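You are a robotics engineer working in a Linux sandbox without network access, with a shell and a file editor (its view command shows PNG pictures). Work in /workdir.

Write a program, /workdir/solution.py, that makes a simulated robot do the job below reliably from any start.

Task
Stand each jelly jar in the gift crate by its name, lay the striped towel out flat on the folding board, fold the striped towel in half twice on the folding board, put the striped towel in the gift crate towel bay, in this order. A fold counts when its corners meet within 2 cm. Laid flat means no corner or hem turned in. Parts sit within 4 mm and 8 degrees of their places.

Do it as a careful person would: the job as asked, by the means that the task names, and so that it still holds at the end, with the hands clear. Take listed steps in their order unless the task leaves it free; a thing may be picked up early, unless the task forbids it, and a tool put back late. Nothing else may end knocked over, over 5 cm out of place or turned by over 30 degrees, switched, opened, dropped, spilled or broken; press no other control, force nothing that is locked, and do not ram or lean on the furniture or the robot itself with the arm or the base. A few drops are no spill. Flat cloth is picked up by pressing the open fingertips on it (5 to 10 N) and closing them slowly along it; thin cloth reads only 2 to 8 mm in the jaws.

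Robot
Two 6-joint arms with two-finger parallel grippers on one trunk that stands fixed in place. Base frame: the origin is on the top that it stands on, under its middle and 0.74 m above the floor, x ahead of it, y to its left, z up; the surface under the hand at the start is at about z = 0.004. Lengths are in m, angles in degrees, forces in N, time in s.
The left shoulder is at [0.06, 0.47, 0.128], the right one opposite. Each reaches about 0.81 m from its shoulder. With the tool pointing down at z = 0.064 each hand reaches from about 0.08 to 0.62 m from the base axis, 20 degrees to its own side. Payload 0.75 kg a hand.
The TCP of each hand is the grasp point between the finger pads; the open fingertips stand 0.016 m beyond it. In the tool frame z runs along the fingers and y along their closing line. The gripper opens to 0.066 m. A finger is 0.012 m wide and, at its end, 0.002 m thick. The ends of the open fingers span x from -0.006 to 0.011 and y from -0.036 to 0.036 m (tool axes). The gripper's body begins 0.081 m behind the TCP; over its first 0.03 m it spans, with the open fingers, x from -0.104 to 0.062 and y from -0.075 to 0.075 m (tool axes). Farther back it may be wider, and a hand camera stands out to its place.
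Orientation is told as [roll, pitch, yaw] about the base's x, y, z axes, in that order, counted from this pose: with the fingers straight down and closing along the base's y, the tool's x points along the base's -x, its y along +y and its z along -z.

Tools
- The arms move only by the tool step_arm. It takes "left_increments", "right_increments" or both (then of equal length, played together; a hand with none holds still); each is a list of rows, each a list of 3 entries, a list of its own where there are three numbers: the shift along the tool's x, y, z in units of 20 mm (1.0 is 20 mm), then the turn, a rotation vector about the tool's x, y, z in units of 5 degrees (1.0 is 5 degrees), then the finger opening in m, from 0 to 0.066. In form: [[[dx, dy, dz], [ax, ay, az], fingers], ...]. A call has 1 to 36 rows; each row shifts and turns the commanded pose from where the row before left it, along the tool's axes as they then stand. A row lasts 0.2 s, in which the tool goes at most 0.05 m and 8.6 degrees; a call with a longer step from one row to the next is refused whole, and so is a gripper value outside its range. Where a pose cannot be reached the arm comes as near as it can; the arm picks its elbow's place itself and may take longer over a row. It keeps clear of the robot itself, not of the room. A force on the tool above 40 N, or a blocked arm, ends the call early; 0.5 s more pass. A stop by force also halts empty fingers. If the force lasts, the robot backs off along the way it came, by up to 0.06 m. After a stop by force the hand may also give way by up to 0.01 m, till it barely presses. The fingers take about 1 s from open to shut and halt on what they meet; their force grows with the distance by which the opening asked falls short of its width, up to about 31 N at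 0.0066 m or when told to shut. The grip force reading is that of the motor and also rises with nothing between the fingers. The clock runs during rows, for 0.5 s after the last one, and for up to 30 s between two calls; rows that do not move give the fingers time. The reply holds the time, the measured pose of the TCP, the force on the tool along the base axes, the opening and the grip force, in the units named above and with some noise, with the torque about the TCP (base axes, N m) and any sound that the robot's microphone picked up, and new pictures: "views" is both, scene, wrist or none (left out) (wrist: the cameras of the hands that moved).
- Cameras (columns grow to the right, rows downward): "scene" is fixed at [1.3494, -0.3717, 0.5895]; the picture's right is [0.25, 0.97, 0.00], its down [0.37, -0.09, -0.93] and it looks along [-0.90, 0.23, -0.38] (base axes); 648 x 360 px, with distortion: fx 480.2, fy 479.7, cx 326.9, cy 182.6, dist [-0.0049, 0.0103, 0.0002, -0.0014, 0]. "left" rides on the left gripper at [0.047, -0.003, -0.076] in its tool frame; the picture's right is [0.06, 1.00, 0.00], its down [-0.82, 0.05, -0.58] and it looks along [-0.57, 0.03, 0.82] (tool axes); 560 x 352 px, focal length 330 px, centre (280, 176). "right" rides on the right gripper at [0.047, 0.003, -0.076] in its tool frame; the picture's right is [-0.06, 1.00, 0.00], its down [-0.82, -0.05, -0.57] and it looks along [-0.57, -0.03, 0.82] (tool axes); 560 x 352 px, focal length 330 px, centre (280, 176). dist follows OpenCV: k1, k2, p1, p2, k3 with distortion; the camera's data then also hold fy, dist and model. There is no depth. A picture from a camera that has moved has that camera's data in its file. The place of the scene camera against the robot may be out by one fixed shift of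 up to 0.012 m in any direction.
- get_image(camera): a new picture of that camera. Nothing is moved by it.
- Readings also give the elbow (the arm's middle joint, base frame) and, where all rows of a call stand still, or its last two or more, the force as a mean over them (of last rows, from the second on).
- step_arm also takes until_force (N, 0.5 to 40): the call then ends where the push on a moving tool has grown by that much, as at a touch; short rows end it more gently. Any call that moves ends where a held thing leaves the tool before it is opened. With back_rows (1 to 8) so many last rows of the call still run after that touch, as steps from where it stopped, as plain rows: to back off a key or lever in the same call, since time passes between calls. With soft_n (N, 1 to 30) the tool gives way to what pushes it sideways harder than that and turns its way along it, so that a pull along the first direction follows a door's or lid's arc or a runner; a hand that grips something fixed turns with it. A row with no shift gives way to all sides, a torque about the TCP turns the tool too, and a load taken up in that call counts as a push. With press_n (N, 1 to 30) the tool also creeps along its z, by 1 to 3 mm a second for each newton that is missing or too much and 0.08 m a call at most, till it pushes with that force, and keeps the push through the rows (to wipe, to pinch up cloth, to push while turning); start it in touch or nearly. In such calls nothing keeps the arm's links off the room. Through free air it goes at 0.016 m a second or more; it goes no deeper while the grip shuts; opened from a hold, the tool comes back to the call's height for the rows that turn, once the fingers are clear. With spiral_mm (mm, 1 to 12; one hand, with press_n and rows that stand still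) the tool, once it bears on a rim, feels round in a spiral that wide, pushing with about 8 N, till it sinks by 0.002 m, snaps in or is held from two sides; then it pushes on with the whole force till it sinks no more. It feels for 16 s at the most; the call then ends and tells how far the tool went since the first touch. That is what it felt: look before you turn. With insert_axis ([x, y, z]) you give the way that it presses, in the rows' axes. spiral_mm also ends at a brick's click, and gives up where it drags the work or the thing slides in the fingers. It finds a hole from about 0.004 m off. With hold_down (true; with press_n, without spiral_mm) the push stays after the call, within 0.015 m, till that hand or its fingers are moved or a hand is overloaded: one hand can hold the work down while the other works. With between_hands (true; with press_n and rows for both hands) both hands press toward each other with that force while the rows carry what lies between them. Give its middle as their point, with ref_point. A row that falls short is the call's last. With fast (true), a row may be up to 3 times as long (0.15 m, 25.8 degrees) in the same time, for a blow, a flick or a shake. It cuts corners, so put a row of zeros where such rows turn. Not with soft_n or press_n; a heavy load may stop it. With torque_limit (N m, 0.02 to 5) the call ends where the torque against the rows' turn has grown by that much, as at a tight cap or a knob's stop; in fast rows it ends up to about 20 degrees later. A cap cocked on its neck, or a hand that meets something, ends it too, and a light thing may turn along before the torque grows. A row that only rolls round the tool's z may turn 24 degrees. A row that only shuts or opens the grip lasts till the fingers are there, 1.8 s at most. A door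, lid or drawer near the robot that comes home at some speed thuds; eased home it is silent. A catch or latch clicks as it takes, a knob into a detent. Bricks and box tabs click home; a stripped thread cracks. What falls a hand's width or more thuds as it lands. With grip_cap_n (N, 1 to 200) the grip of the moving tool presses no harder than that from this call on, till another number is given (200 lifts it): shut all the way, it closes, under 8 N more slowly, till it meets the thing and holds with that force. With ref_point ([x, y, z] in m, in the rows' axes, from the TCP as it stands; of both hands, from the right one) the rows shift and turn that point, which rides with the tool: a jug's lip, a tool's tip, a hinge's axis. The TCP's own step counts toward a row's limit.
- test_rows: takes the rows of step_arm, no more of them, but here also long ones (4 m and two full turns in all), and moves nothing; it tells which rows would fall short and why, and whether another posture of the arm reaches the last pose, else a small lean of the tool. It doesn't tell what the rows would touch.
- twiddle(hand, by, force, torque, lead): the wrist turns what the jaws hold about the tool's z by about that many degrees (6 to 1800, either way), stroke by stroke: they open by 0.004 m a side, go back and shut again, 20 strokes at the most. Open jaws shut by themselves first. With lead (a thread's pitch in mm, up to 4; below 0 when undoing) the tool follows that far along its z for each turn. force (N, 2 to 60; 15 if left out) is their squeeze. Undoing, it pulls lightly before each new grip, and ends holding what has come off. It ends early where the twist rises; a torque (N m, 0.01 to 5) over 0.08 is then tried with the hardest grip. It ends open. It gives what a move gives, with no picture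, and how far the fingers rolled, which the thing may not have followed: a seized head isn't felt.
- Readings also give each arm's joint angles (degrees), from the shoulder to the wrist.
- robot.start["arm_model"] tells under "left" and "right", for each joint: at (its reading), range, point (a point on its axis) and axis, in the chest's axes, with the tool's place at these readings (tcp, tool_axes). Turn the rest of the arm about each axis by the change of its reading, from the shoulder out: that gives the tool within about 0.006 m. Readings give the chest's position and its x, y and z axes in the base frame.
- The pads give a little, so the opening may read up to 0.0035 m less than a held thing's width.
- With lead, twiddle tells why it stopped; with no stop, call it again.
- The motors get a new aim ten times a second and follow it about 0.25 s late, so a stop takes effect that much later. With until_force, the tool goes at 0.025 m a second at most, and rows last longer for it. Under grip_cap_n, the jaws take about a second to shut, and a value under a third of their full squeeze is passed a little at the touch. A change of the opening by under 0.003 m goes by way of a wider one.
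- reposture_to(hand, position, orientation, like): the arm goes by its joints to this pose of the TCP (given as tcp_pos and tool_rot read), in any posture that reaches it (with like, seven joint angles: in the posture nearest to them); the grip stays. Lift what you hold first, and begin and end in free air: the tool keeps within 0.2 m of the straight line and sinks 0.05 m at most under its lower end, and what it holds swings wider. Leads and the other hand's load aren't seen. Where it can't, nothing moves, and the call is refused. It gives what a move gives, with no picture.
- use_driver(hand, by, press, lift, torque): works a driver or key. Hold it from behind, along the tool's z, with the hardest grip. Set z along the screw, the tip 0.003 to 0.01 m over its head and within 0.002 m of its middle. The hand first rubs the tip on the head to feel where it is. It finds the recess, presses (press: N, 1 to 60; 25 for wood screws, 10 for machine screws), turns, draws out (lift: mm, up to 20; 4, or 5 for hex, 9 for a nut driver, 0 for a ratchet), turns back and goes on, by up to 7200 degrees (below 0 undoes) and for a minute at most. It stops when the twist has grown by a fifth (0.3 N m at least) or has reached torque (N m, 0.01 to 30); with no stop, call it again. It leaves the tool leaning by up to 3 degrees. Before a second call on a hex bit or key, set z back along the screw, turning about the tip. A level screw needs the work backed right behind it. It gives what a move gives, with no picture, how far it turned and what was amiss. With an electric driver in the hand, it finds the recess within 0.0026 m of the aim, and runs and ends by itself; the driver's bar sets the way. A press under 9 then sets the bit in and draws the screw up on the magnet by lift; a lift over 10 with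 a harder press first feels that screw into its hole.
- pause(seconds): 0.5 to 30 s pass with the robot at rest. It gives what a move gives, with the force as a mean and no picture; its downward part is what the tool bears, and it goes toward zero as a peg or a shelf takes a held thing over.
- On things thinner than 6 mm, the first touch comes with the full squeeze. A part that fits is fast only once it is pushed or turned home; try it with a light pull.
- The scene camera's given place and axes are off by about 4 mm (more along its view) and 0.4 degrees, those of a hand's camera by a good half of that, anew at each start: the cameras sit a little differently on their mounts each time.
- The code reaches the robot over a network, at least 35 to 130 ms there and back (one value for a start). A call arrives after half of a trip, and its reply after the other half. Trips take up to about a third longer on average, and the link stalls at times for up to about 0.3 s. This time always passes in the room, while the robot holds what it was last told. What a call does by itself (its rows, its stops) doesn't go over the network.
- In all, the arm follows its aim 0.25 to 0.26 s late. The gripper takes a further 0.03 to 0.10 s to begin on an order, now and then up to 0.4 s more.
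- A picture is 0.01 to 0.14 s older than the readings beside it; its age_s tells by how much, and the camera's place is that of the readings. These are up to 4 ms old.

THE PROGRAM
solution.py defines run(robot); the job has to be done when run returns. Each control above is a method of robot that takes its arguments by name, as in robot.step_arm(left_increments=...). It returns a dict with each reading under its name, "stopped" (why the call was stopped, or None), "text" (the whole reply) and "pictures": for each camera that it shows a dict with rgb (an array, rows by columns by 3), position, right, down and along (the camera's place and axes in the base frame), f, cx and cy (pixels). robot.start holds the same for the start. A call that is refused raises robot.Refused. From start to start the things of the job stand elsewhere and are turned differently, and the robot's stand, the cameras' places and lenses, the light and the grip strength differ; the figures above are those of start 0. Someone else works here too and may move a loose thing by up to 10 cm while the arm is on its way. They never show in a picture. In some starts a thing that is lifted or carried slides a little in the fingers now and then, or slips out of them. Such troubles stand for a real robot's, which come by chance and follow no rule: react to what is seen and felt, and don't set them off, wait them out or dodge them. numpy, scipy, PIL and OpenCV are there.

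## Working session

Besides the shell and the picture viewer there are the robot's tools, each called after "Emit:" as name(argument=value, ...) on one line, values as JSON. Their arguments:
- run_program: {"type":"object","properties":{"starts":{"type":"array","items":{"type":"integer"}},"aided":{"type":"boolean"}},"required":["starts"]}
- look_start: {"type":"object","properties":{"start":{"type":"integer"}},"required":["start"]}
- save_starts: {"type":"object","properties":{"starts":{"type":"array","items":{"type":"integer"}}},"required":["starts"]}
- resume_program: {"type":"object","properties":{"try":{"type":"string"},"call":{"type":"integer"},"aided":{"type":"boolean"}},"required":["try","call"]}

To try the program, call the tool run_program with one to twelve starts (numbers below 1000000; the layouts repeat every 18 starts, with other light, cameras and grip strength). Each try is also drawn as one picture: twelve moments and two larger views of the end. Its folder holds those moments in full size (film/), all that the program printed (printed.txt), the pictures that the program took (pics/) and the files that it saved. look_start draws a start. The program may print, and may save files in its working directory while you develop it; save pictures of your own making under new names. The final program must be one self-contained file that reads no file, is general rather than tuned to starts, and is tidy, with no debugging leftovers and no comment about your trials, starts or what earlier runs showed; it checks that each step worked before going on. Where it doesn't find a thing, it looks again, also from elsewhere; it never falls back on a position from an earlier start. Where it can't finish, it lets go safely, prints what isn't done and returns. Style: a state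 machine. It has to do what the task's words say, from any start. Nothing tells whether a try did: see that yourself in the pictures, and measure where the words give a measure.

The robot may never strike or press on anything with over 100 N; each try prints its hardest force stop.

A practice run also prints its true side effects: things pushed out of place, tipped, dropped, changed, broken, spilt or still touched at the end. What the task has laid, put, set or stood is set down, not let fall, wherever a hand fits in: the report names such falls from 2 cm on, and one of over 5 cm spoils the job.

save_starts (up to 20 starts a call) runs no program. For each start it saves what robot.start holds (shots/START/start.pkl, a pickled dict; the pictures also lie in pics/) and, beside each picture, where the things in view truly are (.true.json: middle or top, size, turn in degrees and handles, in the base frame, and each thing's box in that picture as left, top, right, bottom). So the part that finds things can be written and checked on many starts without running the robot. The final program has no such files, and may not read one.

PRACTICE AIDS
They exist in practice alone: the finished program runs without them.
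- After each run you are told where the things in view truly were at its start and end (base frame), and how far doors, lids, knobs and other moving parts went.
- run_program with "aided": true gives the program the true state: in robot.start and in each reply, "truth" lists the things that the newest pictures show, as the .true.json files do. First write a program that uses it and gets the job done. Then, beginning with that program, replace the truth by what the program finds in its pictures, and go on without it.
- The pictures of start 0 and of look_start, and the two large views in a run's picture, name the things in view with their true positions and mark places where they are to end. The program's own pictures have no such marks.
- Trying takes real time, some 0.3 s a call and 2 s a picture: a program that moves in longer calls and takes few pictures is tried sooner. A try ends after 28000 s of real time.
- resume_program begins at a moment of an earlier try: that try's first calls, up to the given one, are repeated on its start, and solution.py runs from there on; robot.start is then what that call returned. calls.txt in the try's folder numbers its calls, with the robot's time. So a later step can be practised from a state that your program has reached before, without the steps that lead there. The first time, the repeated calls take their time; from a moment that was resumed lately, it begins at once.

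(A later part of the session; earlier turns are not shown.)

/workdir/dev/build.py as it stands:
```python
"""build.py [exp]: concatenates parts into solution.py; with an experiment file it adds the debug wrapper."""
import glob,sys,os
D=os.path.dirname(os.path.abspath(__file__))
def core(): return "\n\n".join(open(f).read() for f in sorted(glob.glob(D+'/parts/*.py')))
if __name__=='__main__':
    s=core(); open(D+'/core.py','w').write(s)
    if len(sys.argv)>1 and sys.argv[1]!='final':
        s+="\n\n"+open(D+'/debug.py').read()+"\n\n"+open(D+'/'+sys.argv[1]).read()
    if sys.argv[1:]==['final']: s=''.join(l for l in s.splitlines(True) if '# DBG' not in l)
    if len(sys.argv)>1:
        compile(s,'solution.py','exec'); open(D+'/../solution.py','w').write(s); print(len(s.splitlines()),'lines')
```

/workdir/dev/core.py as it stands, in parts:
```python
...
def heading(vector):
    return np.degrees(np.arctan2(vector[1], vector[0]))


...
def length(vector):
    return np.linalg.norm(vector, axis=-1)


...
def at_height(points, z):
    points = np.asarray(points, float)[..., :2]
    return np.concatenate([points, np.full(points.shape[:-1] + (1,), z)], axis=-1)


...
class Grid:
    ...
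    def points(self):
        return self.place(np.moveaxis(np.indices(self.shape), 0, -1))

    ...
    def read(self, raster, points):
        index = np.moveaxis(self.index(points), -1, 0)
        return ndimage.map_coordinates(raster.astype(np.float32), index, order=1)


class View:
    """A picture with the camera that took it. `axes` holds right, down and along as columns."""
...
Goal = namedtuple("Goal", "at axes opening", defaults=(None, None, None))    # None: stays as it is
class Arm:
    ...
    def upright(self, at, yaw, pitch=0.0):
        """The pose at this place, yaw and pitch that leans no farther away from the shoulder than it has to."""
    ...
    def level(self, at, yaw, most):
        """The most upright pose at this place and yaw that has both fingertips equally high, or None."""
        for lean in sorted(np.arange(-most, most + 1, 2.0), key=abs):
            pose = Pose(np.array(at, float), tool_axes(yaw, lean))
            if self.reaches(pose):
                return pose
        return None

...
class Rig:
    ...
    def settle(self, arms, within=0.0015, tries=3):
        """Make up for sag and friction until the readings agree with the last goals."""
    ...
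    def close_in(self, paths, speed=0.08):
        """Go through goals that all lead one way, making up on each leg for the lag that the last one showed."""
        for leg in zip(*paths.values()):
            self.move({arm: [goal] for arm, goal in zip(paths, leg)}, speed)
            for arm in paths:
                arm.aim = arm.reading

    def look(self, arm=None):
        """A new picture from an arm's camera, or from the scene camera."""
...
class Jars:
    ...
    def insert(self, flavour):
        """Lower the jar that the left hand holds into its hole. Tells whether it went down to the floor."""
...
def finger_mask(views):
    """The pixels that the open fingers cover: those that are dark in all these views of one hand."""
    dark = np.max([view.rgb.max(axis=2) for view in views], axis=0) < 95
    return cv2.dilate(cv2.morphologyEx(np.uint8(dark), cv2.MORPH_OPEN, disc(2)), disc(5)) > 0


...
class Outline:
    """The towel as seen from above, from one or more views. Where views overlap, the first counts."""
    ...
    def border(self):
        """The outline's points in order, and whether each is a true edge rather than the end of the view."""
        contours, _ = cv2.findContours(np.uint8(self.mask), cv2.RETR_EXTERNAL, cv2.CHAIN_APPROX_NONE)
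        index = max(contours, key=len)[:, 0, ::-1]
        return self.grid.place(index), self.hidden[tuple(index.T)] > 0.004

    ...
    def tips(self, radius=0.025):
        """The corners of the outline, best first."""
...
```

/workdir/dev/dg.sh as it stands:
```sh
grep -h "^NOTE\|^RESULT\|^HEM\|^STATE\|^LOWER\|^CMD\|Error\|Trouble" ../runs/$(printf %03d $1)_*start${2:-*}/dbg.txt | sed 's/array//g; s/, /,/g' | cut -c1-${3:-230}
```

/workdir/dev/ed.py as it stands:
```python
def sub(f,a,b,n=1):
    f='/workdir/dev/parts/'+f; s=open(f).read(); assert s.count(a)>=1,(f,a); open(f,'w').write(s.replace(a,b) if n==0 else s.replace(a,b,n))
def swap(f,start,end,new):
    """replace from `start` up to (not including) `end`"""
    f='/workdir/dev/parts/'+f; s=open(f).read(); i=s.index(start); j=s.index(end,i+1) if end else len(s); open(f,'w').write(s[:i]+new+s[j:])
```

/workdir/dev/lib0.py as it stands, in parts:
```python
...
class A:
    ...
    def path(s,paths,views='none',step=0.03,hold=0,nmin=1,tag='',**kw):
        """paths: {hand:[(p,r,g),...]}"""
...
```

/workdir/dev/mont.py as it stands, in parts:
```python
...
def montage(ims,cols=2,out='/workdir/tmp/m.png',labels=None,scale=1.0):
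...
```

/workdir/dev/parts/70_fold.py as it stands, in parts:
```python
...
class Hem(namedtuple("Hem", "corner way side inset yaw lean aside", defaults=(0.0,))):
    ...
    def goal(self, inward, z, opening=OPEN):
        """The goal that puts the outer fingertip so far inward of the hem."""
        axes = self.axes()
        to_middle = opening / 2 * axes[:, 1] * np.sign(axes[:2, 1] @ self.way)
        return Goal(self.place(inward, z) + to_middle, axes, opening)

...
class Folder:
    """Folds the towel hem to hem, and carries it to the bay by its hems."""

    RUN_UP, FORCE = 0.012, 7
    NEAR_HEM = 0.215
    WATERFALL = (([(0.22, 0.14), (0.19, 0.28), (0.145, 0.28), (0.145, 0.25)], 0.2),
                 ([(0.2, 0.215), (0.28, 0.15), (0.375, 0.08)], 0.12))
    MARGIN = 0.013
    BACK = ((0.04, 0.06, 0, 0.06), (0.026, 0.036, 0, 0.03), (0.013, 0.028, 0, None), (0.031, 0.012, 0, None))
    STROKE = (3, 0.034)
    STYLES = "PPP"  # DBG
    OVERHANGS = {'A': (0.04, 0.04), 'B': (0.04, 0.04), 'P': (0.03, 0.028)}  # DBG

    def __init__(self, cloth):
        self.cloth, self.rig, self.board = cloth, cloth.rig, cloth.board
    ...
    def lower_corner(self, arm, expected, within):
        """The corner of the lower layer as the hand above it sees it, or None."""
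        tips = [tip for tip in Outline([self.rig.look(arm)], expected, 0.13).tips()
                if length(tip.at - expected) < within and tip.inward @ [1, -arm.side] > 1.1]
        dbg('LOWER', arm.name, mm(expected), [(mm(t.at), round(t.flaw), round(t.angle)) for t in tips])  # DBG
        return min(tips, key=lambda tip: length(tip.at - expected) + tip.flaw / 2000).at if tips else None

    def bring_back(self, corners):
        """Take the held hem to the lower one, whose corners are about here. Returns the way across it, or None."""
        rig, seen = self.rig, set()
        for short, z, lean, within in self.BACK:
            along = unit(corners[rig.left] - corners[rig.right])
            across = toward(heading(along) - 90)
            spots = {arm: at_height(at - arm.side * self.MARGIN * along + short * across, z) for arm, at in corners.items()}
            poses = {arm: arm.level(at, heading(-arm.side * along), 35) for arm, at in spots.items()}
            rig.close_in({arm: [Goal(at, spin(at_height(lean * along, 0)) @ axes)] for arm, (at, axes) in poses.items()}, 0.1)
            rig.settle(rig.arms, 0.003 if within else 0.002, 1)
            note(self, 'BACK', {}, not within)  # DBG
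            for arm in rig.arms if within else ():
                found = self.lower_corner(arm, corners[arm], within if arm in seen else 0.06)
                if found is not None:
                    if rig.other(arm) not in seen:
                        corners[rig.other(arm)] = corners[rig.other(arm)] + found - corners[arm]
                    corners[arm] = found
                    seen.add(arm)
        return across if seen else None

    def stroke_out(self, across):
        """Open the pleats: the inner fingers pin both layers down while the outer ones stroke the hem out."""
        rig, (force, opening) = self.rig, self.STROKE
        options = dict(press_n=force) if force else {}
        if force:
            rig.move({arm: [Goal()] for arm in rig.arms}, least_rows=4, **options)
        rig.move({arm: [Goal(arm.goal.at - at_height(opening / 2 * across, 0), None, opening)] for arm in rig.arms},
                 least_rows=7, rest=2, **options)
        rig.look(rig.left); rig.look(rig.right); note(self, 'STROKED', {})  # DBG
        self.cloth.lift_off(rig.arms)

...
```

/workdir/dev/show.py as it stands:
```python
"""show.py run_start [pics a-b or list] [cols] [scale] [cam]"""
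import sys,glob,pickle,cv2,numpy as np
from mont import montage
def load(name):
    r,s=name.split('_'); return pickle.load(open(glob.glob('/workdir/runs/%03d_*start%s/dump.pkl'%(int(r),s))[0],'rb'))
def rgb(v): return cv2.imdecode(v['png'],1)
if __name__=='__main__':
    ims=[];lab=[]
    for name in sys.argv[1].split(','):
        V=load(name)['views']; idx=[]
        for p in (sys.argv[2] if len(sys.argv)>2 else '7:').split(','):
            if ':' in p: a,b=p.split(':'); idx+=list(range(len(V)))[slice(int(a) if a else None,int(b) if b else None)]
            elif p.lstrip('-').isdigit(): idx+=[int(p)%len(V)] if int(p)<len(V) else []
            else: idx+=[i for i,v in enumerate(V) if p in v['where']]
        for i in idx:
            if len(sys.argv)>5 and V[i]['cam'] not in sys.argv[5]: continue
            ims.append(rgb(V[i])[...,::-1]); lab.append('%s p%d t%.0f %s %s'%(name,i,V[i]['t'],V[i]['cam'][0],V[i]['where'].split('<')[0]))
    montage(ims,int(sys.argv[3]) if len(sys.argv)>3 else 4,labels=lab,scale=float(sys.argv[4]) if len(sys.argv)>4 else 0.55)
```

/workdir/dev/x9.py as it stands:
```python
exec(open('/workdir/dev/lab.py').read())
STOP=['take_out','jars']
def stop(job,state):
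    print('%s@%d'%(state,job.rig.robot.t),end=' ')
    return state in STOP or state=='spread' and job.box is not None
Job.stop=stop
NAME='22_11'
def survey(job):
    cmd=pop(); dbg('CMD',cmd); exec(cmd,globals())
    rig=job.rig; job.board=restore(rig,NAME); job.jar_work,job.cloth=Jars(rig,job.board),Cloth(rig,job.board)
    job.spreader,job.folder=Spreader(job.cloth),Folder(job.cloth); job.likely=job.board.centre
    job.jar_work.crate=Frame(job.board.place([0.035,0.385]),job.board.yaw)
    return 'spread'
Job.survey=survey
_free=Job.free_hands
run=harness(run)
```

View /workdir/tmp/m.png

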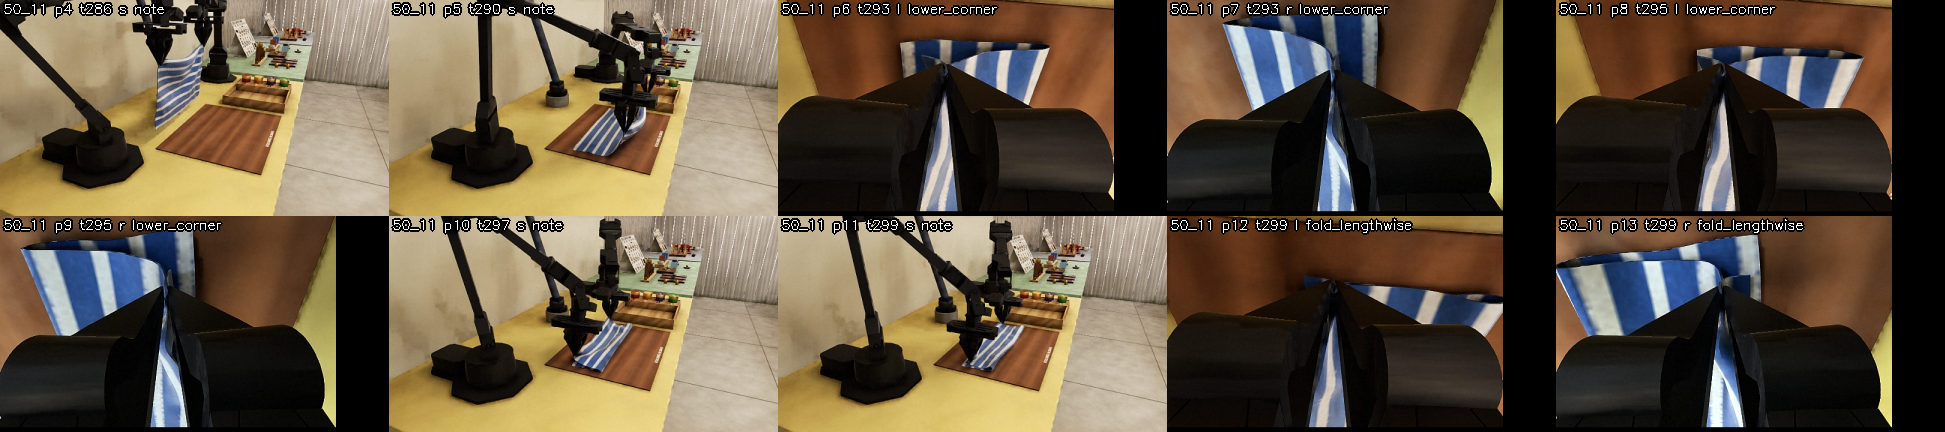

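```bash
cd /workdir/dev; ls; grep -n "def is_wood" -A6 parts/*.py; sed -n 90,161p parts/10_geometry.py; grep -n "PRESSED" ../runs/04[6-9]*/dbg.txt ../runs/050*/dbg.txt | cut -c1-260
```

```text
70_along.py
__pycache__
build.py
cal0.py
cal1.py
cal2.py
cal3.py
col0.py
common.py
core.py
debug.py
dg.sh
e1.py
e10.py
e2.py
e3.py
e4.py
e5.py
e6.py
e7.py
e8.py
e9.py
ed.py
f1.py
f2.py
fake.py
fr0.py
gs.py
hv.py
j0.py
j1.py
j2.py
j3.py
j4.py
j5.py
j6.py
j7.py
k1.py
k2.py
k3.py
kin0.py
lab.py
lib0.py
mont.py
ms.py
ms2.py
ov.py
parts
parts_old1
parts_old2
parts_old3
parts_old4
parts_old5
ps.py
queue.txt
show.py
t0.py
t1.py
t2.py
t3.py
t4.py
t5.py
t6.py
t7.py
t8.py
t9.py
x.py
x1.py
x2.py
x3.py
x4.py
x5.py
x6.py
x7.py
x8.py
x9.py
zv.py
parts/10_geometry.py:159:def is_wood(rgb):
parts/10_geometry.py-160-    hue, saturation, _ = hsv(rgb)
parts/10_geometry.py-161-    return (hue > 5) & (hue < 60) & (saturation > 0.1)
        return (np.asarray(points)[..., :2] - self.origin) / self.cell

    def read(self, raster, points):
        index = np.moveaxis(self.index(points), -1, 0)
        return ndimage.map_coordinates(raster.astype(np.float32), index, order=1)


class View:
    """A picture with the camera that took it. `axes` holds right, down and along as columns."""

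    def __init__(self, picture):
        self.rgb = np.asarray(picture["rgb"], np.uint8)
        self.at = np.array(picture["position"], float)
        axes = np.array([picture["right"], picture["down"], picture["along"]], float).T
        self.axes = Rotation.from_matrix(axes).as_matrix()
        self.focal = np.array([picture["f"], picture.get("fy", picture["f"])], float)
        self.middle = np.array([picture["cx"], picture["cy"]], float) - 0.5
        self.distortion = np.array(picture.get("dist", np.zeros(5)), float)

    def project(self, points):
        """Pixels (column, row) of points; far outside the picture for points behind the camera."""
        seen = (np.asarray(points) - self.at) @ self.axes
        depth = np.maximum(seen[..., 2], 1e-6)
        x, y = np.clip(seen[..., 0] / depth, -2, 2), np.clip(seen[..., 1] / depth, -2, 2)
        k1, k2, p1, p2, k3 = self.distortion
        r2 = np.minimum(x * x + y * y, 1.0)
        radial = 1 + r2 * (k1 + r2 * (k2 + r2 * k3))
        bent = np.stack([x * radial + 2 * p1 * x * y + p2 * (r2 + 2 * x * x),
                         y * radial + p1 * (r2 + 2 * y * y) + 2 * p2 * x * y], axis=-1)
        return np.where(seen[..., 2:] > 0.005, bent * self.focal + self.middle, -1e4)

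    def sights(self, pixels):
        """Directions of pixels in the camera's own axes."""
        flat = (np.asarray(pixels, float) - self.middle) / self.focal
        if self.distortion.any() and flat.size:
            flat = cv2.undistortPoints(flat.reshape(-1, 1, 2), np.eye(3), self.distortion).reshape(flat.shape)
        return at_height(flat, 1.0)

    def on_level(self, pixels, z):
        rays = self.sights(pixels) @ self.axes.T
        return (self.at + rays * (z - self.at[2]) / np.minimum(rays[..., 2:], -1e-6))[..., :2]

    def colours(self, pixels):
        """Colours at a two-dimensional array of pixels; black outside the picture."""
        return cv2.remap(self.rgb.astype(np.float32), pixels.astype(np.float32), None, cv2.INTER_LINEAR)

    def from_above(self, grid, z):
        return self.colours(self.project(at_height(grid.points(), z)))


def disc(radius):
    return np.uint8(length(np.moveaxis(np.indices((2 * radius + 1,) * 2), 0, -1) - radius) <= radius + 0.3)


def hsv(rgb):
    """Hue in degrees, saturation and brightness from 0 to 1."""
    return np.moveaxis(cv2.cvtColor(np.float32(rgb) / 255, cv2.COLOR_RGB2HSV), -1, 0)


def is_board(rgb):
    hue, saturation, brightness = hsv(rgb)
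    return (hue > 10) & (hue < 32) & (saturation > 0.3) & (brightness > 0.2)


def is_table(rgb):
    hue, saturation, brightness = hsv(rgb)
    return (hue > 38) & (hue < 70) & (saturation > 0.14) & (brightness > 0.35)


def is_wood(rgb):
    hue, saturation, _ = hsv(rgb)
    return (hue > 5) & (hue < 60) & (saturation > 0.1)
../runs/046_start11/dbg.txt:19:PRESSED tilt -0.24 z 5.3 Fz 6.7 Tx -0.03 xy [ 0.1824 -0.0003] w 51.7 tilt -0.51 z 5.0 Fz 5.4 Tx 0.02 xy [ 0.1864 -0.2791] w 51.7 [ 0.001  -0.0008] [-0.0006 -0.0017]
../runs/047_start11/dbg.txt:19:PRESSED tilt -0.14 z 5.4 Fz 8.7 Tx -0.02 xy [ 0.1833 -0.0002] w 52.0 tilt -0.69 z 5.0 Fz 3.7 Tx -0.25 xy [ 0.1872 -0.2781] w 52.0 [ 0.0015 -0.0009] [ 0.0007 -0.0004]
../runs/048_start11/dbg.txt:19:PRESSED tilt -0.28 z 5.2 Fz 6.8 Tx -0.10 xy [0.1895 0.0002] w 51.7 tilt -0.54 z 5.0 Fz 7.4 Tx 0.01 xy [ 0.1936 -0.2783] w 51.7 [ 0.0008 -0.0008] [ 0.0003 -0.0012]
../runs/049_start11/dbg.txt:19:PRESSED tilt -0.25 z 5.2 Fz 7.4 Tx 0.03 xy [ 0.1848 -0.0004] w 51.7 tilt -0.54 z 5.0 Fz 4.9 Tx -0.21 xy [ 0.19   -0.2789] w 51.7 [ 0.0004 -0.0012] [ 0.0007 -0.0019]
../runs/050_start11/dbg.txt:19:PRESSED tilt -0.46 z 5.2 Fz 9.2 Tx -0.22 xy [0.1988 0.021 ] w 51.7 tilt 0.28 z 5.1 Fz 2.9 Tx 0.24 xy [ 0.2096 -0.2973] w 51.7 [ 0.001  -0.0014] [0.0006 0.0002]
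```

```bash
cd /workdir/dev; cat > vw.py <<'EOF'
import sys,pickle,glob
exec(open('/workdir/dev/core.py').read())
def dbg(*a): pass
def mm(a): return (np.asarray(a)*1e3).round().astype(int).tolist()
class A: pass
def folder(name):
    r,s=name.split('_'); return glob.glob('/workdir/runs/%03d_*start%s'%(int(r),s))[0]
def views(name):
    D=pickle.load(open(folder(name)+'/dump.pkl','rb')); out=[]
    import os
    if os.path.exists(folder(name)+'/state.pkl'): F=pickle.load(open(folder(name)+'/state.pkl','rb'))['fingers']
    else:
        def w(v): x=A(); x.rgb=cv2.imdecode(v['png'],1); return x
        F={n:finger_mask([w(v) for v in D['views'] if v['cam']==n][:3]) for n in('left','right')}
    for d in D['views']:
        v=View.__new__(View); v.__dict__.update(d['view']); v.rgb=cv2.imdecode(d['png'],1); v.d=d; v.where=d['where']; v.arm=None
        if d['cam']!='scene': v.arm=A(); v.arm.name=d['cam']; v.arm.side=1 if d['cam']=='left' else -1; v.arm.fingers=F[d['cam']]
        t=d['truth'].get('striped towel'); v.C=np.array(t['own_corners']) if t else None
        out.append(v)
    return out
EOF
cat > v1.py <<'EOF'
from vw import *
from mont import montage
ims=[];L=[]
for name in sys.argv[1:]:
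  for i,v in enumerate(views(name)):
    if 'lower_corner' in v.where:
        c=v.C[1 if v.arm.side>0 else 2]; o=Outline([v],c[:2],0.1); P,te=o.border()
        k=(P@[-1,v.arm.side]).argmax(); print(name,i,v.arm.name,mm(P[k]-c[:2]),te[k],[(mm(t.at-c[:2]),round(t.flaw)) for t in o.tips()])
        im=np.uint8(o.rgb[...,::-1]).copy(); cs,_=cv2.findContours(np.uint8(o.mask),cv2.RETR_EXTERNAL,cv2.CHAIN_APPROX_NONE); cv2.drawContours(im,cs,-1,(0,255,0),1); cv2.circle(im,(100,100),3,(0,0,255),1)
        ims.append(im); L.append('%s %d'%(name,i))
montage(ims,8,labels=L,scale=1.1)
EOF
python v1.py 47_11 48_11 49_11 50_11
```

```text
47_11 6 left [2, -5] True [([11, -3], 41), ([59, -100], 52), ([54, 0], 55)]
47_11 7 right [-6, -1] True [([-6, -1], 8), ([49, 2], 37), ([38, 100], 71), ([30, 63], 77)]
47_11 8 left [2, -4] True [([58, 0], 52), ([54, -100], 56)]
47_11 9 right [-6, -1] True [([-5, -1], 10), ([47, -1], 48), ([47, 100], 69)]
48_11 6 left [2, -5] True [([1, -4], 31), ([44, -2], 48), ([48, -100], 52)]
48_11 7 right [-6, -1] True [([-6, -1], 8), ([44, 0], 46), ([36, 100], 65)]
48_11 8 left [2, -5] True [([1, -5], 7), ([40, -2], 50), ([35, -100], 65)]
48_11 9 right [-6, -1] True [([-4, -1], 9), ([36, -1], 47), ([35, 100], 66)]
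49_11 6 left [2, -5] True [([2, -5], 52), ([45, -100], 56), ([40, -1], 90)]
49_11 7 right [-6, 0] True [([30, 1], 38), ([-5, -1], 74), ([19, 100], 77), ([-19, 58], 102)]
49_11 8 left [2, -4] True [([2, -4], 39), ([44, 0], 51), ([49, -100], 58)]
49_11 9 right [-6, -1] True [([-3, -2], 29), ([34, 1], 46), ([37, 100], 58)]
50_11 6 left [-1, -5] True [([100, -50], 33), ([1, -31], 145), ([30, -34], 188)]
50_11 7 right [-4, 0] False [([100, 76], 25), ([-5, 53], 37), ([30, 54], 144)]
50_11 8 left [-2, -5] True [([87, -47], 52), ([-1, -19], 173)]
50_11 9 right [-4, -1] True [([92, 71], 36), ([-3, 40], 72)]
```

View /workdir/tmp/m.png

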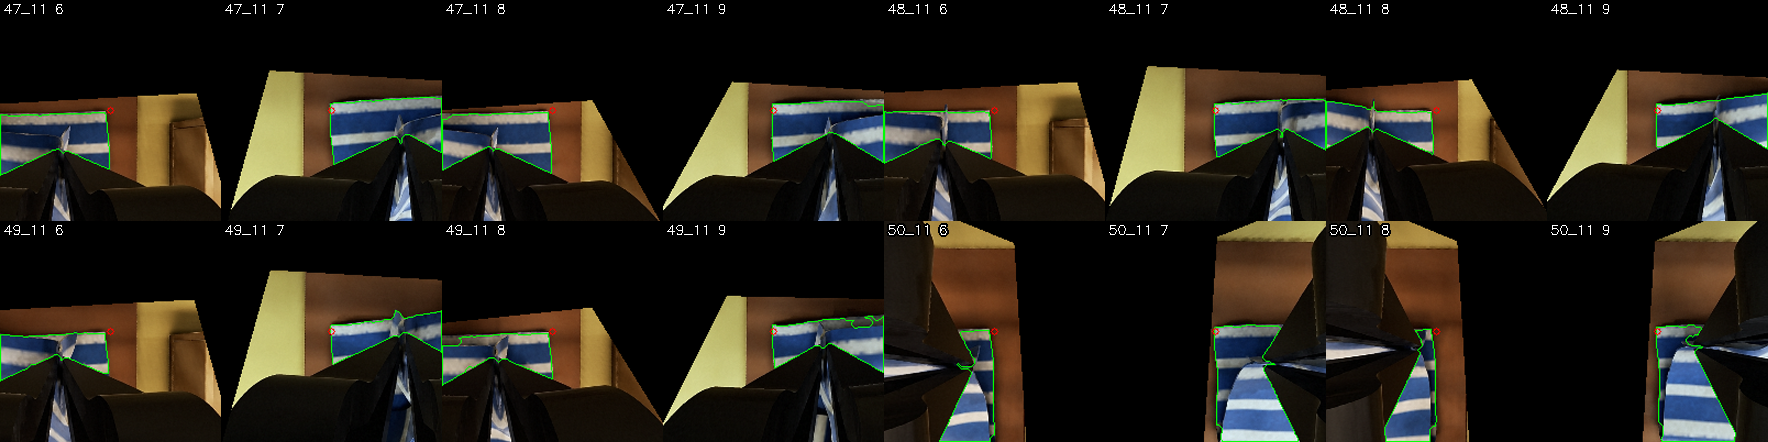

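```bash
cd /workdir/dev; cat > /tmp/e6.py <<'EOF'
import sys; sys.path.insert(0,'/workdir/dev')
from ed import *
swap('70_fold.py','    BACK =','    STYLES','''    BACK = ((0.06, 0.07, -12, 0.06), (0.05, 0.04, 0, 0.03), (0.036, 0.028, 0, None), (0.052, 0.011, 0, None))
    STROKE = (5, 0.058)
''')
sub('70_fold.py','NEAR_HEM = 0.215','NEAR_HEM = 0.218')
sub('70_fold.py','(0.375, 0.08)','(0.365, 0.075)')
swap('70_fold.py','        tips = [tip for tip in Outline([self.rig.look(arm)], expected','    def bring_back','''        points = Outline([self.rig.look(arm)], expected, 0.1).points
        corner = points[(points @ [-1, arm.side]).argmax()] if len(points) > 200 else None
        dbg('LOWER', arm.name, mm(expected), corner)  # DBG
        return corner if corner is not None and length(corner - expected) < within else None

''')
swap('70_fold.py','            poses = {arm: arm.level(at, heading(-arm.side','            rig.settle(rig.arms, 0.003 if','''            yaws = {arm: heading(-arm.side * along) for arm in rig.arms}
            rig.close_in({arm: [not pitch and arm.level(at, yaws[arm], 35) or arm.upright(at, yaws[arm], pitch)]
                          for arm, at in spots.items()}, 0.1)
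''')
sub('70_fold.py','for short, z, lean, within','for short, z, pitch, within')
sub('70_fold.py','least_rows=7, rest=2, **options','least_rows=9, rest=2, **options')
EOF
python /tmp/e6.py; echo "STOP+=['stow']" > queue.txt; python build.py x9.py
```

```text
1943 lines
```

Emit:
resume_program(try="022_start11", call=196, aided=true)

```text
start 11: the program ran to its end; ended at 369 s after 84 calls; force stops 0; side effects: none; picture: runs/051_start11/film.png
truly, at the start (base frame, m): cherry jelly jar middle [0.015, 0.235, 0.032], turned 152.0 degrees; peach jelly jar middle [0.153, 0.11, 0.032], turned -51.0 degrees; grape jelly jar middle [0.081, 0.314, 0.032], turned 58.0 degrees; mint jelly jar middle [0.139, 0.228, 0.032], turned 98.0 degrees; striped towel middle [0.398, -0.468, 0.018], its own corners [[0.317, -0.56, 0.001], [0.326, -0.5, 0.001], [0.388, -0.358, 0.004], [0.419, -0.487, 0.025]], 28% lying open; folding board top [0.31, -0.145, 0.004], turned 90.0 degrees; gift crate towel bay top [0.345, 0.192, 0.006], turned 90.0 degrees; gift crate middle [0.345, 0.24, 0.021], turned 90.0 degrees
truly, at the end (base frame, m): cherry jelly jar middle [0.254, 0.353, 0.038], turned -146.0 degrees; peach jelly jar middle [0.315, 0.355, 0.038], turned -14.0 degrees; grape jelly jar middle [0.377, 0.355, 0.038], turned 111.0 degrees; mint jelly jar middle [0.439, 0.353, 0.038], turned 130.0 degrees; striped towel middle [0.253, -0.067, 0.015], its own corners [[0.223, 0.01, 0.009], [0.188, 0.009, 0.007], [0.191, -0.057, 0.037], [0.211, -0.009, 0.027]], 22% lying open; folding board top [0.31, -0.145, 0.004], turned 90.0 degrees; gift crate middle [0.345, 0.24, 0.021], turned 90.0 degrees
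survey@261 spread@261 fold_lengthwise@262 check_strip@304 fold_across@313 check_strip@324 fold_across@329 check_pack@357 stow@361
```

```bash
cd /workdir/dev; ./dg.sh 51; python show.py 51_11 '6:' 5 0.6
```

```text
STATE survey 261.3
CMD STOP+=['stow']
STATE spread 261.3
STATE fold_lengthwise 262.8
NOTE PINCHED t282 [[223,28,16],[230,-304,24]] [0.002,0.0024] C [[212,43,5],[424,29,5],[427,-322,9],[232,-315,8]] 0.039
NOTE FALL t286 [[146,23,249],[146,-296,248]] [0.002,0.0024] C [[135,38,238],[122,23,41],[141,-330,56],[147,-309,231]] 0.265
NOTE FALL t290 [[364,22,75],[365,-296,74]] [0.002,0.0024] C [[352,38,65],[223,28,7],[233,-322,5],[367,-304,59]] 0.09
NOTE BACK t293 [[280,23,69],[279,-297,70]] [0.002,0.0024] C [[274,41,57],[223,27,7],[231,-323,5],[281,-311,57]] 0.087
LOWER left [218,36] [0.223  0.0227]
LOWER right [223,-322] [ 0.226  -0.3243]
NOTE BACK t295 [[273,9,39],[274,-311,40]] [0.002,0.0024] C [[261,24,31],[225,23,7],[227,-326,5],[276,-321,24]] 0.055
LOWER left [223,23] [0.225  0.0187]
LOWER right [226,-324] [ 0.223  -0.3273]
NOTE BACK t297 [[262,5,33],[258,-314,28]] [0.002,0.0024] C [[253,20,21],[228,20,7],[223,-332,5],[260,-325,13]] 0.048
NOTE BACK t299 [[276,5,11],[275,-314,11]] [0.002,0.0024] C [[261,21,7],[229,21,7],[224,-332,5],[266,-325,7]] 0.036
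NOTE STROKED t303 [[267,4,8],[262,-311,6]] [0.0571,0.0575] C [[225,19,7],[193,17,7],[199,-330,5],[228,-322,6]] 0.034
STATE check_strip 304.4
RESULT [0.127 0.354] 0-1 [32,4,2] 3-2 [25,7,2] 0-3 [-9,347,2] 1-2 [-16,350,2] spread 354 open 0.47 top 34 c0 [0.214,0.024,0.009] ('| size',([0.1261,0.3593]),'gaps',([0.01 ,0.007,0.005,0.017]),'dent 0.018',Frame(centre=([ 0.2431,-0
STATE fold_across 313.1
STATE check_strip 324.6
RESULT [0.127 0.354] 0-1 [33,0,11] 3-2 [25,8,2] 0-3 [-3,341,11] 1-2 [-11,349,2] spread 350 open 0.47 top 31 c0 [0.22,0.031,0.018] ('| size',([0.1249,0.3578]),'gaps',([0.008,0.006,0.004,0.012]),'dent 0.013',Frame(centre=([ 0.2477,-
STATE fold_across 329.8
HEM right [ 0.1968 -0.329 ] 0.0065000000000000335 None
NOTE TOUCH right t337 outer d -12.8 z 4.8 w 66.0 F [ 2.2 -1.3  3.2] at [248,-302,19] corner [196,-322] aside 0.0 C [[220,31,18],[187,31,7],[198,-318,5],[223,-310,7]]
NOTE SHUT right t342 outer d 37.2 z 10.1 w 4.4 F [-1.   5.  10.1] at [249,-280,11] corner [196,-322] aside 0.0 C [[219,21,17],[185,21,7],[227,-309,23],[234,-297,18]]
NOTE PULLED right t344 outer d 17.9 z 24.2 w 3.4 F [ 6.6  6.3 -2.5] at [248,-300,25] corner [196,-322] aside 0.0 C [[216,2,17],[182,-1,7],[221,-322,35],[230,-312,32]]
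HEM right [0.1756 0.0032] 0.004500000000000032 None
NOTE ARC150 right t349 outer d 50.7 z 62.3 w 3.1 F [ -3.9 -13.   -2.4] at [232,-50,63] corner [176,-1] aside 0.0 C [[216,-2,18],[182,-3,7],[198,-58,80],[210,-55,76]]
HEM right [ 0.1758 -0.0013] -0.0014999999999999731 None
NOTE ARC180 right t350 outer d 39.4 z 12.6 w 3.4 F [ -2.2 -10.6   7.4] at [231,-37,13] corner [176,0] aside 0.0 C [[225,-1,24],[189,1,8],[196,-48,35],[210,-42,28]]
NOTE DOWN right t353 outer d 25.0 z 16.6 w 3.1 F [2.  5.7 0.2] at [227,-23,17] corner [176,0] aside 0.0 C [[223,7,22],[188,10,7],[199,-40,44],[208,-32,32]]
STATE check_pack 357.7
RESULT [0.127 0.177] 0-1 [35,1,2] 3-2 [20,48,-10] 0-3 [12,19,-18] 1-2 [-3,66,-30] spread 79 open 0.22 top 56 c0 [0.223,0.01,0.009] ('| size',([0.1328,0.1693]),'gaps',([0.009,0.01 ,0.025,0.013]),'dent 0.025',Frame(centre=([ 0.2502,
STATE stow 361.3
```

View /workdir/tmp/m.png

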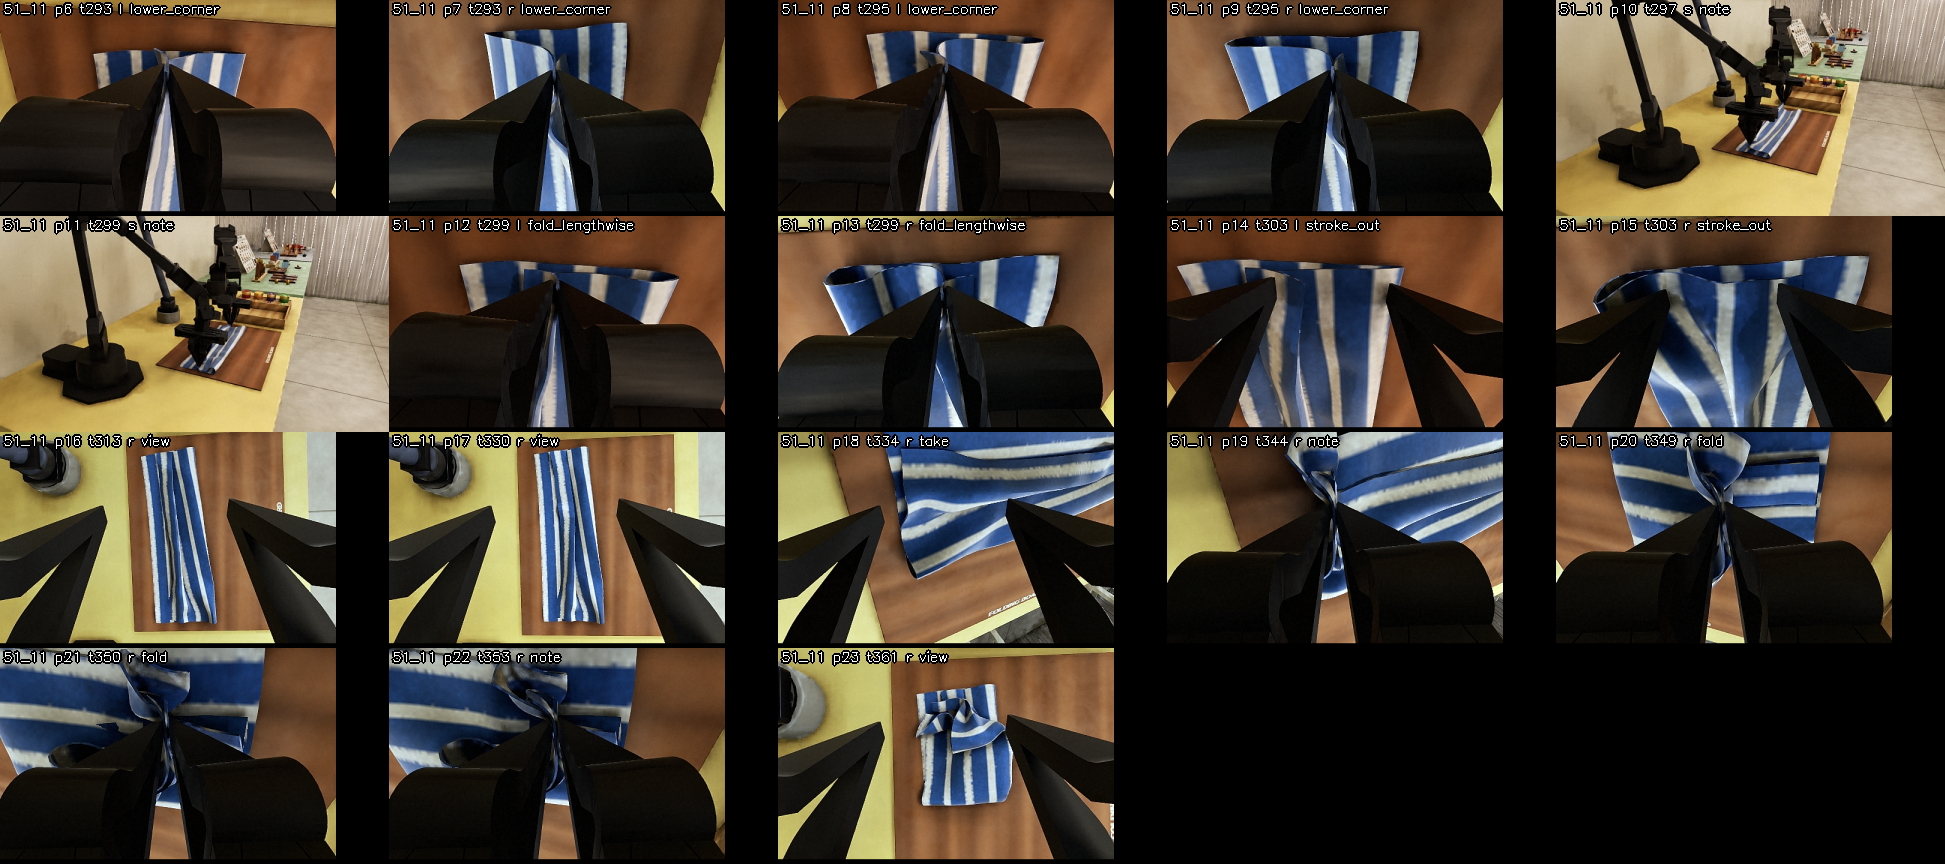

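```bash
cd /workdir/dev; cat > /tmp/e7.py <<'EOF'
import sys; sys.path.insert(0,'/workdir/dev')
from ed import *
swap('70_fold.py','    BACK =','    STYLES','''    BACK = ((0.06, 0.07, -12, 0.06), (0.035, 0.045, 0, 0.03), (0.002, 0.028, 0, None), (0.014, 0.011, 0, None))
    STROKE = (4, 0.064)
''')
sub('70_fold.py','Goal(arm.goal.at - at_height(opening / 2 * across, 0), None, opening)','Goal(arm.goal.at + at_height(opening / 2 * across, 0), None, opening)')
EOF
python /tmp/e7.py; echo "STOP+=['stow']" > queue.txt; python build.py x9.py
```

```text
1943 lines
```

Emit:
resume_program(try="022_start11", call=196, aided=true)

```text
start 11: the program ran to its end; ended at 370 s after 84 calls; force stops 0; side effects: none; picture: runs/052_start11/film.png
truly, at the start (base frame, m): cherry jelly jar middle [0.015, 0.235, 0.032], turned 152.0 degrees; peach jelly jar middle [0.153, 0.11, 0.032], turned -51.0 degrees; grape jelly jar middle [0.081, 0.314, 0.032], turned 58.0 degrees; mint jelly jar middle [0.139, 0.228, 0.032], turned 98.0 degrees; striped towel middle [0.398, -0.468, 0.018], its own corners [[0.317, -0.56, 0.001], [0.326, -0.5, 0.001], [0.388, -0.358, 0.004], [0.419, -0.487, 0.025]], 28% lying open; folding board top [0.31, -0.145, 0.004], turned 90.0 degrees; gift crate towel bay top [0.345, 0.192, 0.006], turned 90.0 degrees; gift crate middle [0.345, 0.24, 0.021], turned 90.0 degrees
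truly, at the end (base frame, m): cherry jelly jar middle [0.254, 0.353, 0.038], turned -146.0 degrees; peach jelly jar middle [0.315, 0.355, 0.038], turned -14.0 degrees; grape jelly jar middle [0.377, 0.355, 0.038], turned 111.0 degrees; mint jelly jar middle [0.439, 0.353, 0.038], turned 130.0 degrees; striped towel middle [0.289, -0.034, 0.013], its own corners [[0.253, 0.066, 0.017], [0.248, 0.065, 0.006], [0.247, 0.028, 0.03], [0.232, 0.011, 0.011]], 23% lying open; folding board top [0.31, -0.145, 0.004], turned 90.0 degrees; gift crate middle [0.345, 0.24, 0.021], turned 90.0 degrees
survey@261 spread@261 fold_lengthwise@262 check_strip@305 fold_across@314 check_strip@325 fold_across@331 check_pack@359 stow@362
```

```bash
cd /workdir/dev; ./dg.sh 52; python show.py 52_11 '8:' 5 0.6
```

```text
STATE survey 261.3
CMD STOP+=['stow']
STATE spread 261.3
STATE fold_lengthwise 262.8
NOTE PINCHED t283 [[222,28,14],[229,-302,24]] [0.002,0.0024] C [[210,45,5],[423,30,5],[427,-322,9],[232,-314,8]] 0.04
NOTE FALL t286 [[146,24,250],[145,-296,249]] [0.002,0.0024] C [[134,39,240],[128,23,41],[135,-331,57],[149,-309,232]] 0.265
NOTE FALL t290 [[364,21,75],[365,-295,75]] [0.002,0.0024] C [[352,38,66],[224,29,7],[237,-324,5],[370,-304,59]] 0.091
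NOTE BACK t294 [[280,23,70],[279,-297,70]] [0.002,0.0024] C [[272,42,60],[225,27,7],[234,-325,5],[283,-311,56]] 0.088
LOWER left [218,36] [0.225  0.0219]
LOWER right [225,-323] [ 0.23   -0.3255]
NOTE BACK t296 [[260,9,45],[264,-313,44]] [0.002,0.0024] C [[250,25,34],[228,18,7],[226,-331,5],[269,-324,28]] 0.06
LOWER left [225,22] [0.227  0.0139]
LOWER right [230,-325] [ 0.222  -0.3315]
NOTE BACK t298 [[228,0,32],[224,-318,29]] [0.002,0.0024] C [[217,15,23],[229,13,7],[218,-339,5],[229,-330,12]] 0.047
NOTE BACK t300 [[240,1,9],[235,-320,9]] [0.002,0.0024] C [[227,17,7],[224,12,5],[219,-340,5],[226,-331,7]] 0.034
NOTE STROKED t304 [[268,-3,7],[267,-318,6]] [0.0643,0.0636] C [[223,13,6],[221,9,4],[282,-338,11],[264,-319,5]] 0.024
STATE check_strip 305.3
RESULT [0.127 0.354] 0-1 [4,2,7] 3-2 [-23,19,0] 0-3 [-34,334,8] 1-2 [-61,351,1] spread 358 open 0.42 top 28 c0 [0.224,0.013,0.013] ('| size',([0.1145,0.3607]),'gaps',([0.015,0.004,0.003,0.02 ]),'dent 0.017',Frame(centre=([ 0.2896,
STATE fold_across 314.1
STATE check_strip 325.9
RESULT [0.127 0.354] 0-1 [4,2,8] 3-2 [-21,18,0] 0-3 [-30,333,9] 1-2 [-55,349,1] spread 355 open 0.41 top 28 c0 [0.223,0.033,0.014] ('| size',([0.1142,0.3611]),'gaps',([0.014,0.005,0.005,0.021]),'dent 0.017',Frame(centre=([ 0.2876,
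STATE fold_across 331.0
HEM right [ 0.2589 -0.3297] 0.0065000000000000335 None
NOTE TOUCH right t338 outer d -11.7 z 3.9 w 65.3 F [-4.7 -5.2 16. ] at [305,-298,18] corner [258,-323] aside 0.0 C [[223,33,14],[219,31,6],[274,-318,5],[253,-300,5]]
NOTE SHUT right t343 outer d 40.9 z 10.7 w 2.4 F [-2.7  1.  10.1] at [304,-274,11] corner [258,-323] aside 0.0 C [[223,33,14],[219,31,6],[276,-292,12],[237,-281,5]]
NOTE PULLED right t345 outer d 23.9 z 22.9 w 2.4 F [ 4.   3.4 -4.9] at [303,-291,23] corner [258,-323] aside 0.0 C [[223,33,14],[219,31,6],[274,-307,28],[241,-292,5]]
HEM right [0.2072 0.0023] -0.022499999999999992 None
NOTE ARC150 right t350 outer d 76.5 z 65.9 w 2.4 F [ -5.2 -15.3  -2.7] at [267,-44,66] corner [204,25] aside 0.0 C [[223,33,14],[219,31,6],[230,-48,74],[217,-36,28]]
HEM right [0.2037 0.0246] -0.00849999999999998 0.02450000000000005
NOTE ARC180 right t352 outer d 44.3 z 14.0 w 2.7 F [ -5.4 -15.    5. ] at [263,-4,14] corner [227,37] aside 0.0 C [[228,39,20],[222,38,7],[233,-18,27],[216,-19,6]]
NOTE DOWN right t354 outer d 27.5 z 14.4 w 2.7 F [ 7.2 22.4  2.8] at [283,16,15] corner [227,37] aside 0.0 C [[254,65,19],[248,65,7],[253,3,28],[234,11,10]]
STATE check_pack 359.1
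RESULT [0.127 0.177] 0-1 [5,1,11] 3-2 [-15,-17,-19] 0-3 [21,55,6] 1-2 [1,37,-24] spread 59 open 0.23 top 33 c0 [0.253,0.066,0.017] ('| size',([0.1102,0.1934]),'gaps',([0.001,0.002,0.012,0.016]),'dent 0.014',Frame(centre=([ 0.2882,
STATE stow 362.8
```

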